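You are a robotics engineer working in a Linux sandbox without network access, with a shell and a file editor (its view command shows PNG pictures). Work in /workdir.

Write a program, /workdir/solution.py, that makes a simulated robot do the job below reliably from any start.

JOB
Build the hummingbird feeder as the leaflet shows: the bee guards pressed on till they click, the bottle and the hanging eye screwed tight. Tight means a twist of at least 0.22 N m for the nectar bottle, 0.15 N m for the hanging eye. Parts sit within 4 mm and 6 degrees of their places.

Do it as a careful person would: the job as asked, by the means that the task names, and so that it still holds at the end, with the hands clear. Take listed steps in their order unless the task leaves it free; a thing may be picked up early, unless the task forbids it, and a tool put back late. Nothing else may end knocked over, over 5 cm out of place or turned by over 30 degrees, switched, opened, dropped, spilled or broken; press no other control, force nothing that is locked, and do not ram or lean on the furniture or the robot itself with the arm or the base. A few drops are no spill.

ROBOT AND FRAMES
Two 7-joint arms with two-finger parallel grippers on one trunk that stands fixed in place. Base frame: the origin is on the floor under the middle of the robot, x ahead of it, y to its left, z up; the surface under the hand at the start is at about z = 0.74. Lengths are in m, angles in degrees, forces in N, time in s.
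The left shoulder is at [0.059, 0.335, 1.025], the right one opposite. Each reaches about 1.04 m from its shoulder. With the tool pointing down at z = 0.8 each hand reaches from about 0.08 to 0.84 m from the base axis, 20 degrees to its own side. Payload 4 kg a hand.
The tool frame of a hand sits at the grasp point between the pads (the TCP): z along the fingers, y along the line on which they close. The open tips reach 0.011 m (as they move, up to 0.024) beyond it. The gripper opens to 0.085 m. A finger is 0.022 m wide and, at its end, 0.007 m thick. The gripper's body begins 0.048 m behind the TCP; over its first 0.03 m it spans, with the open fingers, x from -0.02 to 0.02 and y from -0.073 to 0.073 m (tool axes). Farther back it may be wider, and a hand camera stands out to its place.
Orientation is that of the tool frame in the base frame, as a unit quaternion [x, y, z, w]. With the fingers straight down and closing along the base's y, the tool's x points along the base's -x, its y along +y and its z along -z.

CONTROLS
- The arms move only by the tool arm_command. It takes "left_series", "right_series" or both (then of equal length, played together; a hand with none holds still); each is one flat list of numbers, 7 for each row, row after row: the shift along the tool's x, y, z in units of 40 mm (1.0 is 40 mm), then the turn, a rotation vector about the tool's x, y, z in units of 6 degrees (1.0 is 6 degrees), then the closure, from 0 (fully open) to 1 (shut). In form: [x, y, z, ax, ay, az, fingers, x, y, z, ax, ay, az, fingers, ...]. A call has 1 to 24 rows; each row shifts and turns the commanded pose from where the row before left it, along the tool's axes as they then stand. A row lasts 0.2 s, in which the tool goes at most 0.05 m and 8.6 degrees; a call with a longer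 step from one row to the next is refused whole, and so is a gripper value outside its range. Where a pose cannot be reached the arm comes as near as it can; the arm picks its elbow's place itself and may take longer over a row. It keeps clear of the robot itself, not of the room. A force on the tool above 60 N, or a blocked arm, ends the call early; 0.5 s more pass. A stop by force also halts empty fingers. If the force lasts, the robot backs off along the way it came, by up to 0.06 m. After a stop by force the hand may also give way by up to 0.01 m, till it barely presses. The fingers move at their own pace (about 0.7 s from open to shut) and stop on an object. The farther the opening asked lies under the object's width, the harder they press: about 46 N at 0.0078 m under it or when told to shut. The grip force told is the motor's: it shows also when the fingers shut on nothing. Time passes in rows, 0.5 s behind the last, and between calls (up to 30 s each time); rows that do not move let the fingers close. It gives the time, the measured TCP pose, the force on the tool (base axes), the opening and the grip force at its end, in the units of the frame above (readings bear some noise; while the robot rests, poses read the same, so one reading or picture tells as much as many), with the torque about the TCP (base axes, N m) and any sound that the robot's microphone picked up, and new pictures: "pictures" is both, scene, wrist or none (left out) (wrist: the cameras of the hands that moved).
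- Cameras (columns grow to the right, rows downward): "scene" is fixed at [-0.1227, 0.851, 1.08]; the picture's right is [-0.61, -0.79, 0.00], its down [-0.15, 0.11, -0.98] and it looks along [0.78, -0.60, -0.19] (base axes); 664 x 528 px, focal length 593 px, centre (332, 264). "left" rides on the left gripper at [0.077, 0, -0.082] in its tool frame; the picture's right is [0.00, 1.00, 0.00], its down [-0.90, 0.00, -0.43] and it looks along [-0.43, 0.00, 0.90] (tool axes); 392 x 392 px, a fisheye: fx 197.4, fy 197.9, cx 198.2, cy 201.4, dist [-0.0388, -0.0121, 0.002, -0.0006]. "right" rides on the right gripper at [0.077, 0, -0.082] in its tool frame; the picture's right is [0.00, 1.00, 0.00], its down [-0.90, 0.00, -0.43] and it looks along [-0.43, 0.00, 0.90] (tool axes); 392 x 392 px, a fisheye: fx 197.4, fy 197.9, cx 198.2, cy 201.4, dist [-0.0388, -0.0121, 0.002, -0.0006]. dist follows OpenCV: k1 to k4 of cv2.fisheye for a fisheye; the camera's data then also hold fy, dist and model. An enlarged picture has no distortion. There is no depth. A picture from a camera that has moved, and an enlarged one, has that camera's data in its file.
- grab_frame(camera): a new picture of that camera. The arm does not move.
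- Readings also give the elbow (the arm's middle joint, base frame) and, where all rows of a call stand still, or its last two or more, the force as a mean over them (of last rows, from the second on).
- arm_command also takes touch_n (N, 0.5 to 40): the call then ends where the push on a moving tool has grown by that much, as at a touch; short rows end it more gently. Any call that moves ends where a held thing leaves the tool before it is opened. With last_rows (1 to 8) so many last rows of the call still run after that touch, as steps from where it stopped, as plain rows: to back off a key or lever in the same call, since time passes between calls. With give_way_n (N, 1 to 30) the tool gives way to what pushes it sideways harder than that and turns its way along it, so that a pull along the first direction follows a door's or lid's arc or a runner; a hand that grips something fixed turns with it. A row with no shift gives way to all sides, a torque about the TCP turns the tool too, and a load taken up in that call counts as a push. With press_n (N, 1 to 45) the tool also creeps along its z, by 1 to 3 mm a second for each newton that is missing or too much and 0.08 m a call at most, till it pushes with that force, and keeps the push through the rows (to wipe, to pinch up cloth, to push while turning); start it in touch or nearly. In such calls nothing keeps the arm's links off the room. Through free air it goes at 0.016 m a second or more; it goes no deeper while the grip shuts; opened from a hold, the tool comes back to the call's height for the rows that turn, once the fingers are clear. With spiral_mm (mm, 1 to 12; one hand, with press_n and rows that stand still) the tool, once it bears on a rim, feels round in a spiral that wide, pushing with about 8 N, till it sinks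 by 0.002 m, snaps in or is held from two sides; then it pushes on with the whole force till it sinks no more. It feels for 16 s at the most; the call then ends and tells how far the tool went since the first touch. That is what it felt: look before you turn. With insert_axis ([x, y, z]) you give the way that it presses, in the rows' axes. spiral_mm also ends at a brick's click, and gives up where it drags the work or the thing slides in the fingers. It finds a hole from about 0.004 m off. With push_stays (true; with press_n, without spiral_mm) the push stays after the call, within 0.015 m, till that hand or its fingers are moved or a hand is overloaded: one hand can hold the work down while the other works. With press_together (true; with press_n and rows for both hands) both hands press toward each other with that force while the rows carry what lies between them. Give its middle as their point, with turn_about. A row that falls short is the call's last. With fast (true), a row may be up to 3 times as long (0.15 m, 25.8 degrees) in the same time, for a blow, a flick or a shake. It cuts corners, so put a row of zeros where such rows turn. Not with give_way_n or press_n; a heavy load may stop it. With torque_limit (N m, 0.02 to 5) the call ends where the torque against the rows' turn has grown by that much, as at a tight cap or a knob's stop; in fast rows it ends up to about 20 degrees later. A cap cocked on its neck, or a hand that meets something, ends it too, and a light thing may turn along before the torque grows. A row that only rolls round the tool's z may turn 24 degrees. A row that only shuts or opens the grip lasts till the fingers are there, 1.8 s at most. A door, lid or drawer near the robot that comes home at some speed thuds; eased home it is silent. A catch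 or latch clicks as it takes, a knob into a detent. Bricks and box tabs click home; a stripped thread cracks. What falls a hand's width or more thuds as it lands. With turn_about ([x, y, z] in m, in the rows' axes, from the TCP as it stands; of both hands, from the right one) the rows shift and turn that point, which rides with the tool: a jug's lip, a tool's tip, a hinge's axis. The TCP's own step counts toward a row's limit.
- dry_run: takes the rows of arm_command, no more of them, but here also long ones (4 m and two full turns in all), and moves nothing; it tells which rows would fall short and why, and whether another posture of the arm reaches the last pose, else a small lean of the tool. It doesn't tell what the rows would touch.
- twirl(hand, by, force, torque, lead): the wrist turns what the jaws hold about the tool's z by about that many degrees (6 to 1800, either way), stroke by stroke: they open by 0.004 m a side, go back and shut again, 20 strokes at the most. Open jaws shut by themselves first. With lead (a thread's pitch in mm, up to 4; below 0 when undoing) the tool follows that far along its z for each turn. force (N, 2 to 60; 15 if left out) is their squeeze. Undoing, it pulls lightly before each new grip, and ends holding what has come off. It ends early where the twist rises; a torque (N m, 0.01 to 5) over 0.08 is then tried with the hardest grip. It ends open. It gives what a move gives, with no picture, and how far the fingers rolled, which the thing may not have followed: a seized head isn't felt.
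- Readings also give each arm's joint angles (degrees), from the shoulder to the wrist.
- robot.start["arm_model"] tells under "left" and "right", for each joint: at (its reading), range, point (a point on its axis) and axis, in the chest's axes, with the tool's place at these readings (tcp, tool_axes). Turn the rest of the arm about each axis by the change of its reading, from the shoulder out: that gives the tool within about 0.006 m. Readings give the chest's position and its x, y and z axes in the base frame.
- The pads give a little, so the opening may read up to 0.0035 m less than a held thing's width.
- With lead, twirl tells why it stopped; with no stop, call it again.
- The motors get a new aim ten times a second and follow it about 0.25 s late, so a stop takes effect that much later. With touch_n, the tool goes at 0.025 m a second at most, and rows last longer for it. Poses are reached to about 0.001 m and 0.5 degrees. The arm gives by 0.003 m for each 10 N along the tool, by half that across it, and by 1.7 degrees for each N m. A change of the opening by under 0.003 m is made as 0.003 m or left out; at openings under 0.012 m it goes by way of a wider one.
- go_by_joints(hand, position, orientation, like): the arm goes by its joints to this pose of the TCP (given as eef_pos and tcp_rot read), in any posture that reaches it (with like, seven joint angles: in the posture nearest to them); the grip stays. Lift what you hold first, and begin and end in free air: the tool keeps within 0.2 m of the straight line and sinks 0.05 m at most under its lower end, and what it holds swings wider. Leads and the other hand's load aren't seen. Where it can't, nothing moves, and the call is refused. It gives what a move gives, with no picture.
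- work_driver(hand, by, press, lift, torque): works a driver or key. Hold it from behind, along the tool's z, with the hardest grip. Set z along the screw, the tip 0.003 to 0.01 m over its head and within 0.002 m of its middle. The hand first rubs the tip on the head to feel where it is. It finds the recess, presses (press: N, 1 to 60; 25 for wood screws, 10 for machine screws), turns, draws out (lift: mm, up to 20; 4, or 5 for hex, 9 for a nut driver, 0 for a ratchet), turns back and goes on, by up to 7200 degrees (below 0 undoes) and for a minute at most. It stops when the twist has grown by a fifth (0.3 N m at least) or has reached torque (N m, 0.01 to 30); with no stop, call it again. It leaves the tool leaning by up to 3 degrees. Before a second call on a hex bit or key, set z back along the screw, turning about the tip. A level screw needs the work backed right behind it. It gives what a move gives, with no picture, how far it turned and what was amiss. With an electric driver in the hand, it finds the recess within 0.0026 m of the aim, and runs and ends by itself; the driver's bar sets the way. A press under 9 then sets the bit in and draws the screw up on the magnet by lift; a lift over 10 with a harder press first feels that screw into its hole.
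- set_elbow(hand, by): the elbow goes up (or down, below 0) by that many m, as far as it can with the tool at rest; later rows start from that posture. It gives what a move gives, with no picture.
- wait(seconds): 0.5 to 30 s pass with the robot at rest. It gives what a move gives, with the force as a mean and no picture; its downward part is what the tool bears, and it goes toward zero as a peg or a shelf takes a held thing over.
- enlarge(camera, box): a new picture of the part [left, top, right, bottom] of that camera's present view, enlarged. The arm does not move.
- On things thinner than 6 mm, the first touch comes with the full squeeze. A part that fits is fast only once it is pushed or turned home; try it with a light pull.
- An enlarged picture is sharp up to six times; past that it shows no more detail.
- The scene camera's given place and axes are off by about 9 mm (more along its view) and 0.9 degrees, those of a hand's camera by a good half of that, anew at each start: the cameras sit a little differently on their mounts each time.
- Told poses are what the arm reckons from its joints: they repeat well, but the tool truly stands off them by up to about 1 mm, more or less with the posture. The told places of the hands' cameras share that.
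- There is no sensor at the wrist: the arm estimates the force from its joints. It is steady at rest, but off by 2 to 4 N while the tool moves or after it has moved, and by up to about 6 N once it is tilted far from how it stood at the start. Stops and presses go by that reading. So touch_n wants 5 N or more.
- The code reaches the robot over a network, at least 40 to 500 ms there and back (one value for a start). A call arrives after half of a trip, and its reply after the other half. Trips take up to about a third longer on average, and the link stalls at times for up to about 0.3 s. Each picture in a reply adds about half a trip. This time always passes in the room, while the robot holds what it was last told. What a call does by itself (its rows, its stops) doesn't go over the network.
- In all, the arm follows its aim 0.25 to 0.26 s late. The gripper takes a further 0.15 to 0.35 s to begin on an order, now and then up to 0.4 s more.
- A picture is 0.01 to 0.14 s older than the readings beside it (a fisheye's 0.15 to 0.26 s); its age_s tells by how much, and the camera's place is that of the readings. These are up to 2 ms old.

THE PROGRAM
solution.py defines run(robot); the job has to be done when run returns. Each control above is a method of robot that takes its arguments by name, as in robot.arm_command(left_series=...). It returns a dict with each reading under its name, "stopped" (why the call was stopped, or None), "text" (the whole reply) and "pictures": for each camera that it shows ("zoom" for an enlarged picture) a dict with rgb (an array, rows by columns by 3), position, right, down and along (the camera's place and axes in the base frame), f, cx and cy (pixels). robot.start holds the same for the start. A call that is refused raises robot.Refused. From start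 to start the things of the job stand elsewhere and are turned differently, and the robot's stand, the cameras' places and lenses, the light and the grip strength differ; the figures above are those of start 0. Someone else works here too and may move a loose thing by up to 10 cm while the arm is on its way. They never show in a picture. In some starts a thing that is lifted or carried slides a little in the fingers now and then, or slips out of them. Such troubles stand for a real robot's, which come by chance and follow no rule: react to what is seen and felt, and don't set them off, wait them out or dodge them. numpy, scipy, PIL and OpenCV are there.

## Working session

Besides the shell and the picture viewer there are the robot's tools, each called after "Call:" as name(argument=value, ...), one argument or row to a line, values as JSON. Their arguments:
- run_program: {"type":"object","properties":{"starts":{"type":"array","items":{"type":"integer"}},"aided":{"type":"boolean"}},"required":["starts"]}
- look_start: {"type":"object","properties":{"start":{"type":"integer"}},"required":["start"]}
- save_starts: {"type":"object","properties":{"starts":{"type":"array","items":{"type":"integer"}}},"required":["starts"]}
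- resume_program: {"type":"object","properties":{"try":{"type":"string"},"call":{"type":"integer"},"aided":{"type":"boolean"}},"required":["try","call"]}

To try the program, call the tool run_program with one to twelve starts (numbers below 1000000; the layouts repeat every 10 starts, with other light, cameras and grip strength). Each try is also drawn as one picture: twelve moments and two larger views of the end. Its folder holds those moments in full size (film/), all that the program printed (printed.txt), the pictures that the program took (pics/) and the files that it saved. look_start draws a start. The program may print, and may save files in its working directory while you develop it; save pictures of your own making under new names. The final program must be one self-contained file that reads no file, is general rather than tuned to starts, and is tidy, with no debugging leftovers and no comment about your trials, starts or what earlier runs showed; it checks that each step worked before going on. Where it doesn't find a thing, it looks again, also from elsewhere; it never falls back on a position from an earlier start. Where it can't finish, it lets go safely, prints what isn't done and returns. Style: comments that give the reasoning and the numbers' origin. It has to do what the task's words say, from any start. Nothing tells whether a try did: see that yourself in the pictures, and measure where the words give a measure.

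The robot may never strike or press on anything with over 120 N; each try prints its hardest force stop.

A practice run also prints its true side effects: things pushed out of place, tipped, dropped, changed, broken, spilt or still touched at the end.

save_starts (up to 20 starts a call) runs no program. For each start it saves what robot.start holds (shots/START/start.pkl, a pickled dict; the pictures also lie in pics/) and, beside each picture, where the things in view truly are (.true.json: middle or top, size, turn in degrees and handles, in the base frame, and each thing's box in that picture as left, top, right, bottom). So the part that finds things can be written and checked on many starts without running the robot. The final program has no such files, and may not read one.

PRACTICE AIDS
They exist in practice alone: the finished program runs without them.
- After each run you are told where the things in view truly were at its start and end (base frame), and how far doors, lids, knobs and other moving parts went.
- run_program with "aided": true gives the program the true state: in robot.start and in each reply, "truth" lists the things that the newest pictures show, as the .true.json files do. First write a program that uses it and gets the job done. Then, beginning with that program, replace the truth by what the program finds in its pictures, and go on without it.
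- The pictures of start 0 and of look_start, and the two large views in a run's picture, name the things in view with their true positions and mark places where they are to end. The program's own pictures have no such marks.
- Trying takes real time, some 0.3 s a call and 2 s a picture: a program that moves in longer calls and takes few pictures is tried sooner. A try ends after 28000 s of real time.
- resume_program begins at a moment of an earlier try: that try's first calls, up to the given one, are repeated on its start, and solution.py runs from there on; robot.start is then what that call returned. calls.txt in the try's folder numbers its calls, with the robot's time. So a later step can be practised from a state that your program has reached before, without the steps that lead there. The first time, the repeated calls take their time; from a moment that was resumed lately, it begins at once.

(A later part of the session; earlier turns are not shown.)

View /tmp/m1.png

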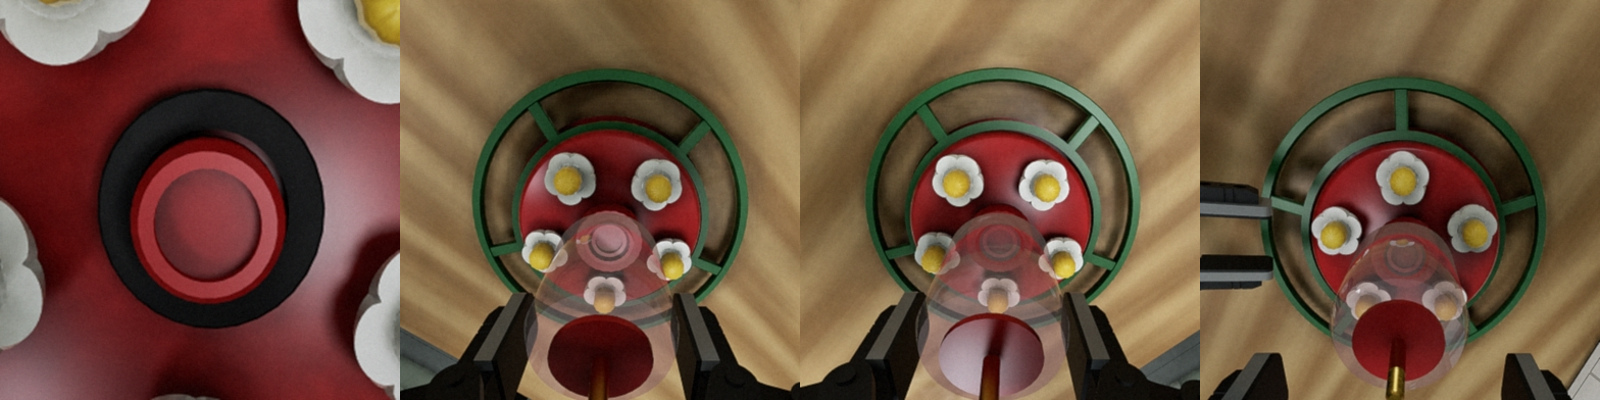

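```bash
cd /workdir; sed -n 1,381p src/7_job.py
```

```text
# ---------------------------------------------------------------- handling

class Hands:
    """Finding, taking and putting down. The left hand mounts; the right one fetches from afar and holds."""
    # Four enlargements that together cover the table in front of a hand, in fisheye pixels.
    TILES = [(79, 116, 208, 253), (93, 43, 207, 134), (188, 116, 318, 253), (190, 43, 304, 134)]

    def __init__(self, robot):
        self.link, self.room = Link(robot), Room()
        self.left, self.right = Arm(self.link, 'left'), Arm(self.link, 'right')
        self.plan = Planner(self.room, self.left, self.right)
        self.mishap = None   # the place where a step last went wrong

    @property
    def base(self):
        return self.room.one(BASE_KIND)

    def go(self, arm, end):
        if arm.goal.near(end, 0.015, 12):
            if not arm.goal.near(end, 0.0025, 2):
                arm.glide(end)
            return
        step = 0.016 if arm.carries(BOTTLE_KIND) else 0.048   # flung, it would roll off the table
        way = self.plan.route(arm, end)
        if arm.reaches(way):
            arm.glide(*way, step=step)
            if arm.load or abs(arm.roll_over) < 95:
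                return
        self.unwind(arm)
        way = self.plan.route(arm, end)
        if not arm.reaches(way):
            raise Trouble(f'the {arm.name} hand finds no way')
        arm.glide(*way, step=step)

    def unwind(self, arm):
        """Stops high over the table and gets the elbow up and the wrist to mid-range, which opens most ways."""
        hub = Pose(np.array([0.58, 0.33 * arm.side, 1.08]), aim(0, 25))
        ways = [self.plan.route(arm, end) for end in (hub, Pose(hub.p, arm.goal.R))]
        ways += [[arm.goal + UP * rise] for rise in (0.3, 0.2, 0.12)]
        way = next(filter(arm.reaches, ways), None)
        if way is None:
            raise Trouble(f'the {arm.name} arm is stuck')
        arm.glide(*way)
        arm.jump(hub)

    def park(self, arm):
        rest = Pose(np.array([0.4, 0.56 * arm.side, 1.0]), aim(20 * arm.side))
        if not arm.goal.near(rest, 0.03, 12):
            self.go(arm, rest)

    def travel(self, arm, end):
        """Goes there once the other hand, unless it holds something, is out of the way."""
        other = self.right if arm is self.left else self.left
        if other.grasp is None:
            self.park(other)
        self.go(arm, end)

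    def scan(self, arm):
        return [arm.picture(box) for box in self.TILES] + [arm.picture()]

    def take_in(self, views):
        for view in views:
            self.room.chart(view)
        for view in sorted(views, key=lambda view: view.lens is not None):   # the sharp ones first
            self.room.notice(view)

    def survey(self):
        """Maps the table and corrects the places of both hand cameras."""
        self.room.forget()
        self.left.jump(lookout(0.5, 0.42))
        self.right.jump(lookout(0.5, -0.2))
        views = {}
        for arm in (self.left, self.right):
            arm.gains = arm.gains * arm.picture().balance()
            views[arm] = self.scan(arm)
        self.take_in(views[self.left] + views[self.right])
        self.calibrate(self.right)
        self.travel(self.left, lookout(0.5, 0.14))
        views[self.left] += self.scan(self.left)
        self.take_in(views[self.left][-5:])
        self.calibrate(self.left)
        self.room.forget()
        for arm, seen in views.items():
            for view in seen:
                view.mount(arm.mount)
        self.take_in(views[self.left] + views[self.right])
        self.find(BASE_KIND)
        self.base.seat = Pose(np.zeros(3))

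    def calibrate(self, arm):
        """Sees one flat part from near and far and from opposite sides; only the true mount makes them agree."""
        marks = [part for part in self.room.loose(FLOWER_KIND) + self.room.loose(GASKET_KIND) if part.pose.lean < 20]
        marks.sort(key=lambda part: abs(apart(part.middle, arm.shoulder) - 0.5) + 0.08 * (part.kind is GASKET_KIND))
        for mark in marks:
            shape, heading = mark.kind.shape, arm.heading(mark.middle)
            # In the far views the mark is once left and once right in the picture, which tells the camera's roll.
            poses = [self.plan.raised(arm, arm.viewpoint(mark.middle - aside * level(heading), heading + side, 0, far))
                     for side, far, aside in ((-90, 0.27, 0.07), (-90, 0.15, 0), (90, 0.15, 0), (90, 0.27, 0.07))]
            if arm.strain(*poses) == np.inf:
                continue
            views = [arm.look(mark.middle, 0.06)]
            for pose in poses:
                self.go(arm, pose)
                views.append(arm.look(mark.middle, 0.05))
            # An error along the camera's axis makes the mark look higher or lower than it is.
            turns, spread = range(0, 72, 12) if shape.period else (0,), [0.02, 0.02, 0.015, 0, 0, 15]
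            fits = [fit(view, shape, mark.pose, 0.03, turns, spread) for view in views]
            fits, mount = [found for found in fits if found.support > 0.45], arm.mount
            if len(fits) < 4:
                self.room.notice(arm.picture())
                continue
            # The views have to agree on which petal is which, so all take their turn from the clearest one.
            clearest = max(fits, key=lambda found: found.support).pose
            fits = [fit(found.edges.view, shape, Pose(found.pose.p, clearest.R), 0.003, spread=spread)
                    for found in fits]
            fits = [found for found in fits if found.edges]
            pose = Pose(clearest.p * FLAT + UP * mark.floor, clearest.R)
            for _ in range(3):
                mount, pose, miss = calibrate([found.edges for found in fits], pose, mount)
                fits = [fit(found.edges.view, shape, pose, 0.003) for found in fits]
                fits = [found for found in fits if found.support > 0.4]
                if len(fits) < 4:
                    break
            if len(fits) >= 4 and miss < 1.5:
                arm.mount = mount
                return
        raise Trouble(f'the {arm.name} camera could not be checked')

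    def find(self, kind):
        """The loose parts of that kind. If none is known, both hands look over the table from ever new places."""
        for x, y in product((0.52, 0.63), (0.14, 0.45, -0.15, -0.4)):
            if self.room.loose(kind):
                break
            arm = self.left if y > 0 else self.right
            self.travel(arm, lookout(x, y + 0.08 * self.plan.whim()))
            self.take_in(self.scan(arm))
        parts = self.room.loose(kind)
        if not parts:
            raise Trouble(f'no {kind.name} is to be seen')
        return [part for part in parts if part.floor > TABLE + 0.005] or parts   # first what lies on the feeder

    def overlook(self, point, doubtful=()):
        """Looks at that place and round it from higher up, and gives the arm that did.

        The doubtful parts are known afterwards only if they have been seen anew.
        """
        arm = self.left if apart(point, self.left.shoulder) < apart(point, self.right.shoulder) + 0.2 else self.right
        self.travel(arm, self.plan.vantage(arm, point, 0.3))
        arm.grip(arm.FULL_OPENING)   # they hide the least so
        if apart(point, self.base.pose.p) < 0.2:
            self.track(arm)
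        self.room.parts = self.room.others(*doubtful)
        self.room.notice(arm.look(point, 0.14))
        self.room.notice(arm.picture())
        return arm

    def review(self):
        """Looks at all loose parts afresh, as some may have been pushed away unseen and others be listed twice."""
        left = self.room.loose()
        while left:
            point = left[0].middle
            near = left[:1] + [part for part in left[1:] if np.linalg.norm(part.points - point, axis=1).max() < 0.11]
            left = [part for part in left if part not in near]
            with suppress(*FAILURES):
                self.overlook(point, near)
        if self.room.misses(BOTTLE_KIND):   # standing, it is in the way of the hands
            self.find(BOTTLE_KIND)

    def stray(self, kind, place):
        """Where a part of that kind lies near that place in a way that no fit explains. Two views tell how high."""
        arm = self.overlook(place)
        far = arm.look(place, 0.14)
        first = self.room.stray(far, kind)
        if first is None or not self.room.misses(kind):
            return None
        point = far.meet(first, TABLE + 0.025)
        self.go(arm, self.plan.vantage(arm, point, 0.18))
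        near = arm.look(point, kind.shape.radius + 0.025)
        second = self.room.stray(near, kind)
        if second is None:
            return None
        floor = TABLE + DECK * (apart(point, self.base.pose.p) < DECK_RADIUS - 0.005)
        height = min(floor + np.arange(4, 40) * MM,
                     key=lambda z: np.hypot(apart(far.meet(first, z), near.meet(second, z)), 0.1 * (z - floor - 0.012)))
        return near.meet(second, height)

    def look_past(self, arm, part, margin):
        """A view of the base or its ring, without what the hand's load and the tall parts cover."""
        view = arm.look(part.middle, part.kind.shape.radius + margin)
        if arm.load:
            view.hide(arm.load.kind.shape, arm.pose @ arm.hold)
        for tall in self.room.mounted(BOTTLE_KIND, MOAT_KIND):
            view.hidden |= view.paint(tall.kind.shape.pieces, tall.pose, 2)
        return view

    def locate(self, arm, reach=0.012):
        """Finds the feeder in a new picture, by its ring once that is on, and tells whether it did."""
        guide = (self.room.mounted(RING_KIND) or [self.base])[0]
        view = self.look_past(arm, guide, reach)
        found = fit(view, self.room.marks(BASE) if guide is self.base else RING, guide.pose, reach, range(-36, 36, 6))
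        askew = guide is not self.base and hanging(view, guide.middle, found)
        if askew:
            guide.pose, guide.seat, guide.done = askew.pose, None, False
            raise Trouble('the perch ring has come out of its seat')
        if found.support < 0.45 or found.seen < 40:
            return False
        self.room.move_base(found.pose @ guide.seat.inverse())
        return True

    def track(self, arm):
        """Finds the feeder from where the hand is, or else from higher up and as far off as it may have been moved."""
        if not self.locate(arm):
            self.go(arm, self.plan.vantage(arm, self.base.middle, 0.3))
            self.locate(arm, 0.11)
            if not self.locate(arm, 0.02):
                raise Trouble('the feeder is not where it was')

    def confirm(self, arm, part):
        """Measures the part from close by, and notes whatever else has changed round it."""
        kind = part.kind
        if part.floor > TABLE + 0.005:
            self.track(arm)
        self.room.notice(arm.picture())
        if part in self.room.parts:
            view = arm.look(part.middle, kind.shape.radius + 0.015)
            if part.seat is not None:
                found = fit(view, kind.face(part.pose), part.pose, 0.004, range(-90, 90, 15))
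            else:
                # A long part that lies half under the hand could be taken the wrong way round afresh.
                known = fit(view, kind.shape, part.pose, 0.01) if kind.leans[0] and part.pose.lean > 20 else Fit(None)
                found = identify(view, kind, view.project(part.middle), part.floor, 0.012, known)
            if found.support > 0.3:
                part.pose, part.sharpness = found.pose, view.scale(part.middle)
                return
            if part.seat is None:
                self.room.parts.remove(part)
                pixel = self.room.stray(view, kind)
                if pixel is not None and self.plan.doubt:   # it is there, but leans on something
                    self.pluck(Part(kind, Pose(view.meet(pixel, TABLE + 0.01) - kind.shape.middle)))
        raise Trouble(f'the {kind.name} is not where it was seen')

    def take(self, parts, decide):
        """Takes one of the parts as decide() plans it, before and after a close look. Gives the grasp, or None."""
        grasp = decide(parts)
        for look in range(4):
            if grasp is None:
                return None
            self.plan.detour = 0.4 * 3 ** look   # so that it does not waver between two grasps that are about as good
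            arm, part, planned = grasp.arm, grasp.part, grasp.tool
            arm.asked = grasp.grip.wide * MM
            self.travel(arm, planned + UP * HOVER)
            self.confirm(arm, part)
            grasp = decide([part])
            if grasp and grasp.arm is arm and grasp.tool.near(planned, 0.012, 12):
                self.pick_up(grasp)
                return grasp
        raise Trouble(f'the {part.kind.name} looks different each time')

    def pick_up(self, grasp):
        arm = grasp.arm
        self.close(grasp, grasp.tool + UP * HOVER)
        arm.load, arm.hold = grasp.part, arm.pose.inverse() @ grasp.part.pose
        arm.hold.p[1] = grasp.hold.p[1]   # the fingers centre it

    def close(self, grasp, start):
        """Feels its way from the start to the grasp and shuts the fingers."""
        arm, name = grasp.arm, grasp.part.kind.name
        arm.asked = grasp.grip.wide * MM
        self.travel(arm, start)
        if abs(arm.opening - arm.asked) > 0.004:
            arm.grip(arm.asked)
        arm.grasp = grasp
        if not arm.feel(grasp.tool, 0.003):
            raise Trouble(f'the fingers met something on their way to the {name}')
        if grasp.grip.gauged:
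            self.gauge(grasp)
        if grasp.grip.tight is None:
            arm.pinch()
        else:
            arm.grip(grasp.grip.tight * MM)
        if not arm.holds(grasp.grip):
            raise Trouble(f'the fingers missed the {name}')

    def gauge(self, grasp):
        """Sets the fingertips' height from a touch of the table, as told poses are off by up to 1 mm."""
        arm, tool = grasp.arm, grasp.tool
        gap = tool.p[2] - fingertip(arm.opening) - grasp.part.floor
        arm.push(-UP * (gap + 0.004))
        tool += UP * (arm.pose.p[2] + gap - self.plan.whim() * MM - tool.p[2])
        for above in (0.004, 0.0015, 0):   # the last steps go one way, as a joint that reverses sticks
            arm.glide(tool + UP * above)

    def let_go(self, arm):
        """Opens the fingers and draws them back."""
        grip, part = arm.grasp.grip, arm.grasp.part
        on_feeder = part.seat is not None and grip is part.kind.upright
        arm.relax()
        arm.load = None
        arm.grip((part.kind.fitting.release if on_feeder else grip.wide) * MM)
        arm.grasp = None
        arm.glide(withdrawn(arm.goal, part.kind))

    def set_down(self, grasp):
        arm, part = grasp.arm, grasp.part
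        tool = grasp.goal @ arm.hold.inverse()
        self.travel(arm, tool + UP * (0.03 if grasp.grip.tight is None else 0.015))   # it may hang any way down
        arm.feel(tool + -UP * 0.004, 0.007, 0.004)
        lean = min(part.kind.leans, key=lambda lean: abs(lean - grasp.goal.lean))
        yaw = azimuth(grasp.goal.axis) if lean else grasp.goal.yaw
        part.pose, part.sharpness = part.kind.shape.resting(grasp.goal(part.kind.shape.middle), TABLE, lean, yaw), 0
        self.let_go(arm)

    def pluck(self, part):
        """Moves the part to a free place without regard to how it lies, and tells whether there was a way to."""
        grasp = self.plan.pluck(part)
        if grasp:
            self.pick_up(grasp)
            self.set_down(grasp)
            self.overlook(grasp.goal.p, [part])
        return grasp is not None

    def free(self, arm, here):
        """Gets the hand empty and clear. A loose part goes to a free place on the table, or else down right here."""
        part = arm.load
        if part and part.seat is None:
            if not arm.holds(arm.grasp.grip):
                self.room.parts = self.room.others(part)   # it fell, and has to be found anew
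                arm.load = None
            else:
                part.pose = arm.pose @ arm.hold
                grasp = Grasp(arm, part, arm.grasp.grip, arm.pose, 0)
                if not here and self.plan.onto_table(grasp, self.plan.crowding(part)) < np.inf:
                    return self.set_down(grasp)
                arm.feel(arm.goal + -UP * (part.floor - TABLE + 0.005), np.inf)
                part.pose = arm.pose @ arm.hold
        if arm.grasp:
            self.let_go(arm)

    def recover(self):
        """Frees both hands and looks at the place where the step went wrong."""
        busy = min((self.left, self.right), key=lambda arm: (arm.grasp is None, arm.pose.p[2]))
        self.mishap = busy.pose.p * FLAT + UP * TABLE
        for arm in (self.right, self.left):
            for attempt in range(6):
                with suppress(*FAILURES):
                    self.free(arm, attempt > 2)
                    break
        if self.left.grasp is None and self.right.grasp is None and self.room.mounted(BASE_KIND):
            with suppress(*FAILURES):
                self.overlook(self.mishap)
            with suppress(*FAILURES):
                if self.plan.doubt % 4 == 2:
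                    self.review()


def lookout(x, y):
    return Pose(np.array([x, y, 1.04]), aim(0, 25))


# --------------------------------------------------------------------- job

@dataclass(frozen=True)
class Thread:
    pitch: float
    angle: float     # from the first touch to the seat
    step: float      # degrees between two torque readings
    anchor: Kind     # the part by which the other hand holds the feeder


# Held by a guard the feeder gives way, so the steps can be longer than when it is held by the bottle.
THREADS = {BOTTLE_KIND: Thread(0.003, 720, 4, GUARD_KIND), EYE_KIND: Thread(0.001, 1440, 1.5, BOTTLE_KIND)}
# 0.22 and 0.15 N m are asked, but friction in the joints puts an arm's reading off by up to 0.25 N m. So a reading of
# TWIST counts only after that many degrees past the seat, each of which adds about 0.013 N m.
TWIST, PAST_SEAT = 0.42, 24


class Job(Hands):
    PATIENCE = 16   # failures in a row before it gives up
    # For a part that stands on the rim, in mm; the narrowest holes take their post from 0.7 mm off.
    NUDGES = [(0, 0), (-1, 0), (1, 0), (0, 1), (0, -1), (0, 0)]
```

```bash
cd /workdir; sed -n 432,566p src/7_job.py; sed -n 602,641p src/7_job.py
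```

```text
                return grasp
        raise Trouble('it cannot be brought to the feeder')

    def dislodge(self, parts):
        """Gets one of the parts, none of which can be taken the proper way, to lie differently or more freely."""
        if any(self.pluck(part) for part in parts):
            return
        for part in parts:
            if self.room.off_feeder(part.points) < 0.03:
                self.set_aside(part.middle)
                raise Trouble('the feeder was in the way')
        if not self.relocate(self.plan.blockers(parts), self.plan.clearance):
            raise Trouble('a part that is in the way cannot be moved')

    def rescue(self):
        """Gets missing parts that have fallen on the feeder, into its ring or on other parts back on the bare table."""
        for kind, place in product(KINDS, (self.base.middle, self.mishap)):
            point = self.stray(kind, place) if kind is not RING_KIND and self.room.misses(kind) else None
            if point is None:
                continue
            # Moving the feeder helps where its rim is in the way. Every third time, the fingers are not tried first.
            at_rim = apart(point, self.base.pose.p) > DECK_RADIUS - 0.005 and self.room.off_feeder(point) < 0.08
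            plucked = (self.plan.doubt % 3 or not at_rim) and self.pluck(Part(kind, Pose(point - kind.shape.middle)))
            if at_rim and not plucked:
                self.set_aside(point)
            if (at_rim or plucked) and self.room.misses(kind):
                raise Trouble(f'the {kind.name} that fell is still missing')

    def set_aside(self, point):
        """Lifts the feeder off what lies at that point, in its ring or against it."""
        arm = self.left
        self.hold_feeder(arm, BOTTLE_KIND if self.room.mounted(BOTTLE_KIND) else BASE_KIND)
        shift = self.plan.refuge(arm.goal, point)
        if self.plan.home is None:
            self.plan.home = self.base.pose.p
        arm.glide(arm.goal + UP * LIFT, arm.goal + UP * LIFT + shift, step=0.008)
        self.room.move_base(self.base.pose + shift)
        arm.feel(arm.goal + -UP * (LIFT + 0.004), 0.007, 0.003)
        self.let_go(arm)
        self.overlook(point)

    def make_room(self):
        """Clears the table where the feeder stands and where it is to stand, as far out as its ring."""
        for _ in range(8):
            parts = self.plan.intruders()
            if not parts:
                return
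            if not self.relocate(parts, self.plan.relocation):
                self.dislodge(parts)

    def draw_near(self, limit):
        """Slides the feeder to within that distance of the left shoulder, where the upright hand reaches over it."""
        arm = self.left
        if apart(self.base.pose.p, arm.shoulder) < limit and self.plan.home is None:
            return
        self.make_room()
        self.travel(arm, self.plan.vantage(arm, self.base.middle, 0.22))
        self.track(arm)
        self.hold_feeder(arm, BOTTLE_KIND if self.room.mounted(BOTTLE_KIND) else BASE_KIND)
        shift = self.plan.berth(limit - 0.008) - self.base.pose.p
        arm.glide(arm.goal + shift, step=0.008)
        self.room.move_base(self.base.pose + shift)
        self.plan.home = None
        self.let_go(arm)
        self.track(arm)

    def hold_feeder(self, arm, kind):
        grasp = self.plan.anchor(arm, kind)
        if grasp is None:
            raise Trouble(f'the {arm.name} hand cannot get hold of the feeder')
        self.close(grasp, withdrawn(grasp.tool, kind))

    def line_up(self, grasp):
        """Holds the part just short of its seat, measures both from that one place and gives the seat's pose."""
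        arm, kind = grasp.arm, grasp.part.kind
        fitting = kind.fitting
        for _ in range(3):
            goal = self.base.pose @ grasp.seat
            tool = goal @ arm.hold.inverse() + UP * (fitting.clear - fitting.seat) * MM
            start = tool + -level(tool.yaw) * fitting.short * MM
            self.travel(arm, start)
            self.track(arm)
            if (self.base.pose @ grasp.seat).near(goal, 0.008, 8):
                break
            if kind is RING_KIND and self.plan.intruders():
                raise Trouble('the feeder has been moved up to other parts')
            self.plan.onto_feeder(grasp, self.plan.crowding(grasp.part))
        else:
            raise Trouble('the feeder does not stay in its place')
        if not arm.goal.near(start, 0.01, 10):
            self.go(arm, start)
        held, guess = arm.pose @ arm.hold, Pose(self.base.pose(grasp.seat.p * FLAT), self.base.pose.R)
        shape = kind.face(held)
        view = arm.look(held(shape.middle), shape.radius + 0.008)
        # The wide ring may droop in the fingers; the other parts keep the height and lean at which they were taken.
        spread = [0.005, 0.005, 0.003, 3, 3, 3] if kind is RING_KIND else None
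        found = fit(view, shape, held, 0.003 if kind is EYE_KIND else 0.006, spread=spread)
        # In the shade of the fingers, the eye and the bottle's cap show only about half of their outline.
        if found.support < (0.25 if kind in THREADS else 0.35) or not arm.holds(grasp.grip):
            raise Trouble('it has slid in the fingers')
        arm.hold = arm.pose.inverse() @ found.pose
        view = arm.look(guess(fitting.spigot.middle), 0.06 if kind is RING_KIND else 0.025)
        view.hide(kind.shape, found.pose)
        spigot = fit(view, fitting.spigot, guess, 0.005 if fitting.spigot in (NECK, STUD) else 0.0035)
        pose = spigot.pose if spigot.support > 0.35 else guess
        if fitting.spigot is NECK:
            self.room.shift_in_ring(pose)
        return pose @ Pose(grasp.seat.p * UP, grasp.seat.R)

    def insert(self, arm, goal, fitting):
        """Lowers the part onto that seat, and tells whether it went on."""
        def at(height):
            return goal.p * FLAT + UP * (TABLE + height * MM)

        arm.glide(*(Pose(at(height), goal.R) @ arm.hold.inverse() for height in (fitting.clear, fitting.top + 5)),
                  step=0.02)
        # A joint that reverses sticks briefly and throws the hand off by up to 1 mm, so it is set right on the way.
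        for height in (fitting.top + 3, fitting.top + 1.5):
            arm.glide(arm.goal + (at(height) - arm.pose(arm.hold.p)))
        end = arm.goal + -UP * (arm.pose(arm.hold.p) - at(fitting.entered - 10))[2]
        return arm.feel(end, 0.01, fitting.pace * MM)

    def put_on(self, kind):
        """Fetches a part and sets it on its seat. The left hand still holds it."""
        grasp = self.fetch(kind)
        arm, part = grasp.arm, grasp.part
        for nudge in self.NUDGES:
            goal = self.line_up(grasp) + aim(arm.goal.yaw) @ [*nudge, 0] * MM
            self.link.sounds = ''
            if self.insert(arm, goal, kind.fitting):
                part.seat, part.pose = grasp.seat, self.base.pose @ grasp.seat
                return part
            arm.glide(arm.goal + UP * 0.01)
        raise Trouble('it does not go on')

    def fit_ring(self):
        ring = self.room.one(RING_KIND)
        if ring is None or ring.seat is None:
            self.make_room()
            ring = self.put_on(RING_KIND)
            self.let_go(self.left)
        # From now on the ring shows where the feeder is, so its place on the base is measured with care.
        self.travel(self.left, self.plan.vantage(self.left, self.base.middle, 0.22))
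        self.track(self.left)
        view = self.look_past(self.left, ring, 0.008)
        rim = fit(view, RING, ring.pose, 0.004)
        posts = fit(view, self.room.marks(POSTS), self.base.pose, 0.004, range(-36, 36, 3))
        if min(rim.support, posts.support) < 0.35:
            raise Trouble('the ring and the posts are not seen clearly')
        ring.pose = rim.pose
        self.room.shift_in_ring(posts.pose)
        if abs(nearest(ring.seat.yaw, 0, 72)) > 3.5:
            ring.seat = None
            raise Trouble('its spokes are not in line with the posts')
        ring.done = True

    def fit_gasket(self):
        if not self.room.mounted(GASKET_KIND):
            self.draw_near(0.65)
            self.put_on(GASKET_KIND)
            self.let_go(self.left)
        # It was let go at the top of the neck and may have jammed there. Fingers astride the 26 mm neck push it home.
        arm, gasket = self.left, self.room.one(GASKET_KIND)
        self.track(arm)
        for turn in (0, 60, -60):
            neck = fit(arm.look(self.base.pose(NECK.middle), 0.025), NECK, self.base.pose, 0.005)
            if neck.support > 0.35:
                self.room.shift_in_ring(neck.pose)
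            if self.touch_down(gasket.pose(UP * 0.006), 0.0305, turn) > 0.003:
                self.press(arm, 12)
            arm.grip(0.044)   # or they might pull it up again
            arm.glide(arm.goal + UP * 0.05)
            self.check(gasket, turn < 0)
            if gasket.done:
                return
```

```bash
cd /workdir; cat src/2_shapes.py; grep -n "def move_base" -A 14 src/4_room.py; grep -n "def marks" -A 14 src/4_room.py; grep -n "def wants" -A 8 src/4_room.py; sed -n 20,110p src/4_room.py
```

```text
# ------------------------------------------------------------------ shapes
# Sizes in mm, measured on close pictures of the parts. A part's frame has its
# origin in the middle of its foot and z along its axis, as it sits on the feeder.

def lathe(profile, at=(0, 0), sides=24):
    """Corners of a convex turned solid; the profile holds (radius, height) pairs."""
    angles = np.arange(sides) * 2 * np.pi / sides
    return np.array([[at[0] + r * np.cos(a), at[1] + r * np.sin(a), z]
                     for r, z in profile for a in angles]) * MM


def hoop(section, sides=32):
    """A ring with that cross-section, cut into convex wedges."""
    rims = lathe(section, sides=sides).reshape(len(section), sides, 3)
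    return [np.vstack([rims[:, k - 1], rims[:, k]]) for k in range(sides)]


def box(xs, ys, zs):
    return np.array([[x, y, z] for x in xs for y in ys for z in zs]) * MM


def tube(radius, middle, height):
    """Cross-section of a round tube, for hoop()."""
    return [(middle + radius * np.cos(a), height + radius * np.sin(a)) for a in np.arange(12) * np.pi / 6]


def fives(radius):
    """Five places on a circle, the first one on the x axis."""
    return [radius * level(72 * k)[:2] for k in range(5)]


@dataclass(eq=False)
class Shape:
    solids: dict                                  # colour -> convex solids of that colour
    creases: list = field(default_factory=list)   # (x, y, z, radius): rims that show only by their shading
    period: float = 0                             # it looks the same after this turn; 0 if it is round

    @cached_property
    def pieces(self):
        return [solid for solids in self.solids.values() for solid in solids]

    @cached_property
    def corners(self):
        return np.vstack(self.pieces)

    @cached_property
    def middle(self):
        heights = self.corners[:, 2] if self.solids else np.array(self.creases)[:, 2] * MM
        return UP * (heights.min() + heights.max()) / 2

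    @cached_property
    def radius(self):
        return float(np.linalg.norm(self.corners - self.middle, axis=1).max())

    @property
    def turns(self):
        """The turns about its axis that a search has to try."""
        return np.arange(-0.5, 0.5, 1 / 12) * self.period if self.period else (0,)

    def resting(self, middle, floor, lean=0, yaw=0):
        """Its pose on a floor of that height, with its middle over that point and its axis leaning towards the yaw."""
        return self.lying_as(spin(UP * yaw) @ spin((0, lean, 0)), middle, floor)

    def lying_as(self, R, middle, floor):
        return Pose((middle - R @ self.middle) * FLAT + UP * (floor - (self.corners @ R[2]).min()), R)


def moved(solid, vector, at=(0, 0, 0)):
    return Pose(np.array(at) * MM, spin(vector))(solid)


TABLE = 0.74
DECK, DECK_RADIUS, BASE_RADIUS, POST_CIRCLE, RING_RADIUS = 0.030, 0.066, 0.074, 0.046, 0.102

# What the parts go over, with heights counted from the table.
POST = Shape({}, [(0, 0, 54, 3.0), (0, 0, 52.7, 3.9)])
NECK = Shape({}, [(0, 0, 50, 11.6), (0, 0, 50, 8.8)])
STUD = Shape({'yellow': [lathe([(3, 171), (3, 180), (2.4, 181)], sides=16)]})
POSTS = Shape({}, [(*at, 54, 3.0) for at in fives(46)] + NECK.creases, 72)

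BASE = Shape({'red': [lathe([(72, 0), (73.9, 4), (73.9, 8)], sides=64), lathe([(13, 30), (13, 50)]),
                      lathe([(66, 8), (66, 26), (65, 29), (62, 30)], sides=64)]
              + [lathe([(4, 30), (4, 54)], at, 12) for at in fives(46)]},
             POSTS.creases, 72)
RING = Shape({'green': [lathe([(73, 0), (73, 13)], sides=48)]
              + hoop([(95.35, 7.3), (101.7, 7.3), (101.7, 11.3), (95.35, 11.3)], 40)
              + [moved(box((70, 97), (-4.3, 4.3), (7.4, 10.6)), UP * 72 * k) for k in range(5)]}, period=72)
GASKET = Shape({'black': hoop([(13.8, 0), (19.9, 0), (19.9, 6), (13.8, 6)])})
FLOWER = Shape({'white': [lathe([(9.6, 0), (9.6, 10)]), lathe([(15.4, 10.2), (12, 14)], sides=40)]
                + [lathe([(8.7, 11.15), (8.7, 14)], at) for at in fives(7.57)]}, [(0, 0, 14, 4.4)], 72)
DOME = lathe([(7.6, 0), (7.6, 10.3), (7.1, 12), (4.3, 14), (1.5, 15)])
GUARD = Shape({'yellow': [DOME], 'shade': [DOME]})   # its glossy rim loses its colour, but not its edge
GUARDS = Shape({'yellow': [moved(DOME, (0, 0, 0), (*at, 44.5)) for at in fives(46)]}, period=72)   # on their posts
CAP = Shape({'red': [lathe([(18, 115)], sides=32)]})   # all that shows clearly of a standing bottle
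COLLAR = lathe([(21.2, 0), (21.2, 15)])
WALL = lathe([(12.7, 15.8), (29, 43.6), (29, 107.6), (27, 112), (20.5, 115)], sides=32)
BOTTLE = Shape({'red': [COLLAR], 'clear': [COLLAR, WALL * [28 / 29, 28 / 29, 1]], 'shade': [COLLAR, WALL],
                'yellow': [lathe([(3, 115), (3, 145)], sides=12)]})
MOAT = Shape({'red': [lathe([(25, 0), (26.8, 20)], sides=40)]}, [(0, 0, 20, 23.65), (0, 0, 20, 7.95), (0, 0, 20, 3.6)])
NUT = lathe([(10.6, 0), (10.6, 9.3), (3, 14.6)])
LOOP = [moved(wedge, (0, 90, 0), (0, 0, 28)) for wedge in hoop(tube(2.6, 12.35, 0), 24)]
EYE = Shape({'yellow': [NUT] + LOOP, 'shade': [NUT]}, period=180)
CROWN = Shape({'yellow': [lathe([(10.4, 9.3), (3, 14.6)])] + LOOP}, period=180)   # in the moat its side mirrors the red


def fingertip(opening):
    """How far the tips stand beyond the TCP; the fingers swing on links 57 mm long."""
    return np.sqrt(0.05715 ** 2 - (min(opening, 0.086) / 2 - 0.0049) ** 2) - 0.0326


def hand_boxes(opening):
    """The fingers, their links and the palm at that opening, as (x, y, z) ranges in mm in the tool's frame."""
    y, z = opening / 2 / MM, fingertip(opening) / MM
    finger = [((-11, 11), (y + 0.5, y + 7.5), (z - 38, z)),
              ((-13.5, 13.5), (y + 7, y + 14), (z - 40, z - 13)),
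              ((-19.5, 19.5), (y + 2, y + 31), (-50, z - 38))]
    wide = 64 + y / 4.7
    return (finger + [(xs, (-ys[1], -ys[0]), zs) for xs, ys, zs in finger]
            + [((-20, 20), (-wide, wide), (-95, -48)), ((-37, 37), (-43, 43), (-145, -78))])


# Out of the camera's sight: the camera with its bracket, the plug opposite, and the wrist.
WRIST_BOXES = [((55, 99), (-22, 22), (-110, -66)), ((-66, -30), (-25, 25), (-140, -85)),
               ((30, 87), (-45, 45), (-185, -110)), ((-48, 48), (-48, 48), (-340, -145))]


@lru_cache
def hand_points(opening_mm):
    """Points about 8 mm apart on the surface of the hand and wrist, in the tool's frame."""
    clouds = []
    for ranges in hand_boxes(opening_mm * MM) + WRIST_BOXES:
        grid = np.stack(np.meshgrid(*[np.linspace(a, b, 2 + int((b - a) / 9)) for a, b in ranges]), -1).reshape(-1, 3)
        clouds.append(grid[np.any((grid == grid.min(axis=0)) | (grid == grid.max(axis=0)), axis=1)])
    return np.vstack(clouds) * MM


231:    def move_base(self, pose):
232-        self.one(BASE_KIND).pose = pose
233-        for part in self.parts:
234-            if part.seat is not None:
235-                part.pose = pose @ part.seat
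236-
237-    def shift_in_ring(self, pose):
238-        """Notes the base's own pose within its ring, which has 2 mm of play each way and is free to turn."""
239-        ring = self.one(RING_KIND)
240-        ring.seat = pose.inverse() @ ring.pose
241-        self.move_base(pose)
242-
243-    def marks(self, bare):
244-        """What shows the base's own place and turn: that shape, or the guards once they hide most of its posts."""
245-        return GUARDS if len(self.mounted(GUARD_KIND)) > 2 else bare
243:    def marks(self, bare):
244-        """What shows the base's own place and turn: that shape, or the guards once they hide most of its posts."""
245-        return GUARDS if len(self.mounted(GUARD_KIND)) > 2 else bare
246-
247-    def notice(self, view):
248-        """Brings the list of loose parts up to date from that view."""
249-        wood = view.tint('wood') > 0.5
250-        bare = wood & (view.tint('black') < 0)
251-        for part in self.loose():
252-            if view.scale(part.middle) > 600 and part.whole(view) and bare[part.mask(view, 0.006)].mean() > 0.96:
253-                self.parts.remove(part)   # it is no longer where it was
254-        for colour in dict.fromkeys(kind.colour for kind in KINDS):
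255-            for patch in view.patches(colour):
256-                if self.explains(view, patch, colour):
257-                    continue
168:    def wants(self, kind):
169-        return sum(part.done for part in self.mounted(kind)) < kind.count
170-
171-    def misses(self, kind):
172-        return sum(part.kind is kind for part in self.parts) < kind.count
173-
174-    def off_feeder(self, points):
175-        """How far the nearest of the points lies outside the feeder as it now is."""
176-        if not self.mounted(BASE_KIND):
@dataclass(frozen=True)
class Fitting:
    """How a part goes on the feeder, in mm; the heights are those of its foot over the table."""
    spigot: Shape       # what it goes over
    top: float          # the top of that
    entered: float      # under this height it has gone over it, and does not stand on its rim
    seat: float
    clear: float        # it is measured at this height ...
    short: float        # ... and this far short of its place, so that the camera sees both
    release: float      # the opening that lets go of it without touching its neighbours
    pace: float = 4     # it is lowered by this much a row; a narrow hole wants time to centre it


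@dataclass(eq=False)
class Kind:
    name: str
    shape: Shape
    colour: str         # the patch of colour by which it is found
    count: int
    leans: tuple        # the leans at which it comes to rest, the likeliest first
    fitting: Fitting = None
    upright: Grip = None
    lying: tuple = ()     # best first
    inverted: Grip = None   # for a part that lies on its head
    anchor: Grip = None   # holds the whole feeder by it, from the side
    carry: Grip = None    # takes the place of the upright grip for a move across the table
    fill: float = 0.7     # at least this share of its outline shows its colour
    sag: float = 0        # its lowest point may sink by this much if it slides in the fingers

    def face(self, pose):
        """What can be seen of it clearly from above at that pose."""
        if self.shape is EYE and abs((pose.p[2] - TABLE) / MM - self.fitting.seat) < 5:
            return CROWN
        return CAP if self.shape is BOTTLE and pose.lean < 20 else self.shape


# Hollow plastic and rubber are squeezed by 2 to 3 mm, solid parts as hard as the hand can.
BASE_KIND = Kind('feeder base', BASE, 'red', 1, (0,), anchor=Grip(46, 5, 26, 34, 20, tilts=(20, 10, 28, 36)))
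RING_KIND = Kind('perch ring', RING, 'green', 1, (0,), Fitting(POSTS, 30, 12, 8, 62, 0, 20),
                 Grip(8, 5, 7.6, 22, 0, 97.8, 18, 36, (0, 10, 20, 28)), fill=0.25, sag=0.045)
# Taken by its wall the gasket stays round. The fingers have to get under the middle of that wall, or they
# ride up on it, and yet leave 2 mm of it free to go over the neck when the inner one lands there.
GASKET_KIND = Kind('gasket', GASKET, 'black', 1, (0,), Fitting(NECK, 50, 56, 30, 64, 30, 23),
                   Grip(6, 4, 10.5, 20, 4.5, 13.9, tilts=(0,), gauged=True),
                   carry=Grip(6, 4, 39.8, 50, 17, tilts=(0,), give=23))
FLOWER_KIND = Kind('flower', FLOWER, 'white', 5, (0, 180, 60), Fitting(POST, 54, 34, 30, 63, 22, 38),
                   Grip(12, 8, 31, 45, 28, 0, 18, 36), (Grip(12, 8, 31, 45, 28),), Grip(4.5, 4.5, 19.2, 33, 16))
GUARD_KIND = Kind('bee guard', GUARD, 'yellow', 5, (0, 90, 180, 155), Fitting(POST, 54, 48.5, 44.5, 63, 22, 25, 2.5),
                  Grip(9, 6.3, 15.2, 30, 0), (Grip(9, 6.5, 15.2, 30, 0),), Grip(6, 6, 15.2, 30, 0),
                  anchor=Grip(6.2, 4.2, 15.2, 28, 0, tilts=(70, 60)))
BOTTLE_KIND = Kind('nectar bottle', BOTTLE, 'clear', 1, (90, 0), Fitting(NECK, 50, 46, 36, 70, 50, 72),
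                   Grip(100, 10, 58, 78, 0, tilts=(0,)),
                   (Grip(80, 17, 58, 80, 0), Grip(80, 9, 58, 74, 0, banks=(0, 20, -20))),
                   anchor=Grip(48, 4.4, 58, 78, 0, tilts=(80, 70, 60)), sag=0.016)
MOAT_KIND = Kind('ant moat', MOAT, 'red', 1, (0, 180, 85), Fitting(STUD, 181, 155, 151, 190, 40, 70),
                 Grip(15, 10, 53, 70, 50), (Grip(13, 10, 53, 70, 50),), Grip(10, 8, 52, 70, 49))
EYE_KIND = Kind('hanging eye', EYE, 'yellow', 1, (105, 0), Fitting(STUD, 181, 177, 171, 190, 20, 42, 2.5),
                Grip(28, 10, 5.2, 24, 0, 0, 90, 180, (0,)),
                (Grip(28, 5.4, 29.9, 48, 26), Grip(4.6, 2, 21.2, 29, 0, banks=(22, -22))))
KINDS = [BOTTLE_KIND, BASE_KIND, RING_KIND, MOAT_KIND, EYE_KIND, GUARD_KIND, FLOWER_KIND, GASKET_KIND]


@dataclass(eq=False)
class Part:
    kind: Kind
    pose: Pose
    sharpness: float = 0   # pixels per metre in the picture that gave its pose
    seat: Pose = None      # its pose on the base, once it is there
    wound: float = 0       # how far it has been screwed on
    done: bool = False     # checked, and clicked or tight if it has to be

    @property
    def middle(self):
        return self.pose(self.kind.shape.middle)

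    @property
    def points(self):
        return self.pose(self.kind.shape.corners)

    @property
    def floor(self):
        return self.points[:, 2].min()

    @property
    def upright(self):
        """Whether it is taken as a standing part. The ring is, however it hangs."""
        return self.pose.lean < 20 or self.kind is RING_KIND

    def mask(self, view, margin=0.0):
        """Where it shows in that view, with a margin round it."""
        grow = 1 + int(margin * view.scale(self.middle)) if margin else 0
```

```bash
cd /workdir; cat dev/rf.py; ls runs | cut -c1-3 | uniq -c | tr '\n' ' '; sed -n 1,140p src/3_vision.py
```

```text
"""Replay tools for the fits of real runs."""
import sys,glob,json,pickle,os,time
from PIL import Image
exec(''.join(open(f).read() for f in sorted(glob.glob('/workdir/src/[1234]_*.py'))))
def records(run,start):
    out=[]
    with open(f'/workdir/runs/{run}_start{start}/fits.pkl','rb') as f:
        while True:
            try: r=pickle.load(f)
            except Exception: break
            r['dir']=f'/workdir/runs/{run}_start{start}';r['start']=start;out.append(r)
    return out
@lru_cache
def index(d):
    calls=[int(l.split()[0]) for l in open(d+'/calls.txt') if l.split()[-1] in ('enlarge','grab_frame')]
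    files=sorted((x for x in glob.glob(d+'/pics/*.png') if '/000_' not in x),key=lambda x:int(os.path.basename(x).split('_')[0]))
    if len(calls)>len(files):
        files=files[1:]; calls=calls[-len(files):]; calls=[c-calls[0]+2 for c in calls]
    return dict(zip(calls,files))
def picture(d,n):
    f=index(d)[n]
    j=json.load(open(f[:-4]+'.json'));j['rgb']=np.array(Image.open(f).convert('RGB'))
    for k in ('position','right','down','along'): j[k]=np.array(j[k])
    return j
def view_of(r,hidden=True):
    v=View(picture(r['dir'],r['n']),Pose(*r['tool']),r['opening'],np.zeros(6),r.get('gains',1))
    v.eye,v.axes=r['eye'],r['axes']
    if hidden and r['hidden'] is not None:
        v.hidden=np.unpackbits(r['hidden'])[:v.size[0]*v.size[1]].reshape(v.size[::-1]).astype(np.uint8)
    return v
def draw(v,items,k=1.5,text=''):
    im=cv2.resize(v.picture['rgb'],None,fx=k,fy=k,interpolation=cv2.INTER_CUBIC)
    hid=cv2.resize(v.hidden,im.shape[1::-1],interpolation=cv2.INTER_NEAREST)
    cs,_=cv2.findContours(hid,cv2.RETR_LIST,cv2.CHAIN_APPROX_NONE);cv2.drawContours(im,cs,-1,(255,0,255),1)
    for shape,pose in items:
        for c in outline(v,shape,pose,4.0):
            off,w=find_edges(v,c,2.0)
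            for u,o,ww in zip(c.pixels,off,w):
                col=(0,255,255) if abs(o)<1.5 and ww>0.5 else (0,0,255) if ww<0.5 else (255,128,0)
                cv2.circle(im,tuple(int(x) for x in (u+0.5)*k*16-8),14,col,-1,cv2.LINE_AA,4)
    cv2.putText(im,text,(4,18),0,0.5,(255,255,255),1)
    return im
def sheet(ims,cols,out='/tmp/m1.png',w=None):
    w=w or max(i.shape[1] for i in ims)
    ims=[cv2.resize(i,(w,w),interpolation=cv2.INTER_AREA) for i in ims]
    while len(ims)%cols: ims.append(np.zeros_like(ims[0]))
    Image.fromarray(np.vstack([np.hstack(ims[i:i+cols]) for i in range(0,len(ims),cols)])).save(out)
TRUE={'BASE':'feeder base','POSTS':'feeder base','NECK':'feeder base','STUD':'nectar bottle','RING':'perch ring','GASKET':'gasket','FLOWER':'feeder flower','GUARD':'bee guard','CAP':'nectar bottle','BOTTLE':'nectar bottle','MOAT':'ant moat','EYE':'hanging eye','CROWN':'hanging eye'}
def true_of(r,point=None,name=None):
    T=[t for t in r['truth'] or [] if t['name']==(name or TRUE.get(r['shape']))]
    p=Pose(*r['pose']).p if point is None else point
    return min(T,key=lambda t:apart(np.array(t['centre']),p)) if T else None
if __name__=='__main__':
    # rf.py run cols w start:n[:SHAPE] ...
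    ims=[];cache={}
    for a in sys.argv[4:]:
        s,n,*sh=a.split(':')
        if s not in cache: cache[s]=records(sys.argv[1],s)
        R=[r for r in cache[s] if r['n']==int(n) and (not sh or r['shape']==sh[0])]
        if not R:
            ims.append(picture(f'/workdir/runs/{sys.argv[1]}_start{s}',int(n))['rgb']);continue
        r=max(R,key=lambda r:r['support'])
        ims.append(draw(view_of(r),[(globals()[r['shape']],Pose(*r['pose']))],text=f"{a} {r['shape']} {r['support']:.2f}"))
    sheet(ims,int(sys.argv[2]),w=int(sys.argv[3]))
      1 002       1 003       4 004       4 005       3 006       4 007       4 008       4 009       4 010      10 011       8 012      12 013       1 014      12 015       1 016       1 017      10 018       1 019       1 020       1 021       1 022      12 023      12 024      10 025       1 026       1 027      12 028      10 029       1 030       1 031      10 032 # ------------------------------------------------------------------ vision

class View:
    """One picture of a hand camera, with the camera's place and colours corrected."""
    WOOD = np.array([155, 125, 77])   # the table as an average camera shows it

    def __init__(self, picture, tool, opening, mount, gains=1):
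        self.picture, self.tool, self.opening = picture, tool, opening
        self.size = np.array(picture['rgb'].shape[1::-1])
        self.focal = np.array([picture['f'], picture.get('fy', picture['f'])])
        self.middle = np.array([picture['cx'], picture['cy']])
        self.lens = picture['dist'] if picture.get('model') == 'fisheye' else None
        self.mount(mount)
        self.smooth = cv2.GaussianBlur(np.float32(picture['rgb'] * gains), (0, 0), 0.8)
        # Ratios of the channels hardly change in the hand's shadow. The 4 keeps noise in the dark small.
        log = np.log(self.smooth + 4)
        self.redness = log[..., 0] - log[..., 1]
        self.yellowness = log[..., 1] - log[..., 2]
        self.tints = {}

    def mount(self, error):
        """Corrects the told place of the camera by a shift and a turn in the tool's axes."""
        told = np.array([self.picture[name] for name in ('right', 'down', 'along')])
        self.eye = self.picture['position'] + self.tool.R @ error[:3]
        self.axes = told @ spin(self.tool.R @ error[3:]).T

    def balance(self):
        """The gains that take out the camera's colour cast. Most of the table ahead of the hand is bare wood."""
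        ahead = np.stack(np.meshgrid(np.linspace(0.04, 0.3, 40), np.linspace(-0.2, 0.2, 40), [0]), -1).reshape(-1, 3)
        return self.WOOD / np.median(pick(self.smooth, self.project(self.tool.p * FLAT + UP * TABLE + ahead)), axis=0)

    @cached_property
    def hidden(self):
        """Mask of what the hand covers, and of the dark corners round a fisheye picture."""
        mask = self.paint([box(*ranges) for ranges in hand_boxes(self.opening)], self.tool, 1)
        if self.lens is not None:
            columns, rows = np.meshgrid(*map(np.arange, self.size))
            mask[np.hypot(columns - self.middle[0], rows - self.middle[1]) > 1.03 * self.focal[0]] = 1
        return mask

    def project(self, points):
        d = (np.asarray(points) - self.eye) @ self.axes.T
        if self.lens is None:
            return d[..., :2] / np.maximum(d[..., 2:], 0.005) * self.focal + self.middle
        side = np.linalg.norm(d[..., :2], axis=-1, keepdims=True) + 1e-12
        angle = np.arctan2(side, d[..., 2:])
        bent = angle * np.polyval([*self.lens[::-1], 1], angle ** 2)
        return d[..., :2] / side * bent * self.focal + self.middle

    def meet(self, pixel, height):
        """Where the ray through that pixel reaches that height."""
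        flat = (np.asarray(pixel, float) - self.middle) / self.focal
        if self.lens is not None:
            flat = cv2.fisheye.undistortPoints(flat.reshape(1, 1, 2), np.eye(3), np.array(self.lens))[0, 0]
        ray = flat @ self.axes[:2] + self.axes[2]
        return self.eye + ray * (height - self.eye[2]) / min(ray[2], -1e-3)

    def scale(self, point):
        """Pixels per metre at that point."""
        step = self.project([point, point + self.axes[0] * MM, point + self.axes[1] * MM])
        return float(np.linalg.norm(step[1:] - step[0], axis=1).mean() / MM)

    def tint(self, colour):
        """How well each pixel fits that colour: about 0 on wood, about 1 on the part."""
        if colour not in self.tints:
            # (redness, yellowness): wood (0.21, 0.48), white (0.05, 0.1), red (over 0.8, 0.05),
            # yellow and brass (0.3, over 1), green (under -0.2, 0.4), the bottle's wall (0.3, 0.15).
            a, b, rgb = self.redness, self.yellowness, self.smooth
            tint = {
                'red': lambda: (a - 0.4 * b - 0.15) / 0.5,
                'yellow': lambda: (b + 1.5 * np.minimum(a, 0) - 0.58) / 0.5,
                'green': lambda: (0.15 - a) / 0.35,
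                'white': lambda: (0.44 - np.hypot(a - 0.05, b - 0.08)) / 0.3 * ramp(rgb[..., 2], 25, 45),
                'black': lambda: np.log(100 / (rgb[..., 0] + 8)) / 0.7,
                'clear': lambda: (0.42 - b) / 0.2,
                'wood': lambda: (0.24 - np.hypot(a - 0.22, (b - 0.52) * 0.8)) / 0.1,
                'shade': lambda: np.log(rgb @ [0.5, 1, 1] + 50) / 0.1,
            }[colour]().astype(np.float32)
            self.tints[colour] = tint if colour in ('shade', 'black') else np.clip(tint, -0.2, 1.6)
        return self.tints[colour]

    def patches(self, colour):
        """Masks of the connected patches that are clearly of that colour."""
        a, b = self.redness, self.yellowness
        mask = {
            'red': lambda: self.tint('red') > 0.7,
            'yellow': lambda: self.tint('yellow') > 0.5,
            'green': lambda: (a < -0.02) & (b > 0.25),
            'white': lambda: (self.tint('white') > 0.85) & (a < 0.15) & (self.smooth[..., 0] > 60),
            'black': lambda: (self.tint('black') > 0.6) & (np.abs(a) < 0.25) & (b < 0.36),
            'clear': lambda: (b < 0.3) & (a > 0.14) & (a < 0.7),
        }[colour]() & (self.hidden == 0)
        mask = mask.astype(np.uint8)
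        if colour == 'clear':   # the blurred rim of every red thing has this colour too
            mask = cv2.morphologyEx(mask, cv2.MORPH_OPEN, np.ones((4, 4), np.uint8))
        return split(mask)

    def paint(self, solids, pose, grow=0):
        """Mask of the solids at that pose, grown by so many pixels."""
        mask = np.zeros(self.size[::-1], np.uint8)
        for solid in solids:
            hull = cv2.convexHull(np.clip(self.project(pose(solid)) * 16, -1e5, 1e5).astype(np.int32))
            cv2.fillConvexPoly(mask, hull, 1, shift=4)
        return cv2.dilate(mask, np.ones((2 * grow + 1,) * 2, np.uint8)) if grow else mask

    def hide(self, shape, pose):
        """Leaves a part in the fingers out of all later searches in this picture."""
        own = np.any([self.tint(colour) > 0.3 for colour in shape.solids], axis=0)
        self.hidden |= cv2.dilate(self.paint(shape.pieces, pose, 3) & own, np.ones((5, 5), np.uint8))

    def sees(self, pixels):
        """Whether these pixels lie in the picture and are not hidden by the hand."""
        inside = np.all((pixels > 2) & (pixels < self.size - 3), axis=-1)
        return inside & (pick(self.hidden, pixels) == 0)


def split(mask):
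    """The connected patches of a mask, without the specks."""
    count, labels, stats, _ = cv2.connectedComponentsWithStats(cv2.dilate(np.uint8(mask), np.ones((3, 3), np.uint8)))
    return [(labels == k) & (mask > 0) for k in range(1, count) if stats[k, cv2.CC_STAT_AREA] >= 45]


def centre_of(mask):
    return np.argwhere(mask).mean(axis=0)[::-1]


def pick(image, pixels):
    """The image's values at the nearest pixels."""
    column = np.clip(np.rint(pixels[..., 0]).astype(int), 0, image.shape[1] - 1)
    row = np.clip(np.rint(pixels[..., 1]).astype(int), 0, image.shape[0] - 1)
    return image[row, column]


@dataclass
class Contour:
    colour: str
    points: np.ndarray     # in the part's frame
    pixels: np.ndarray
    normals: np.ndarray    # in the picture, pointing out of the part
```

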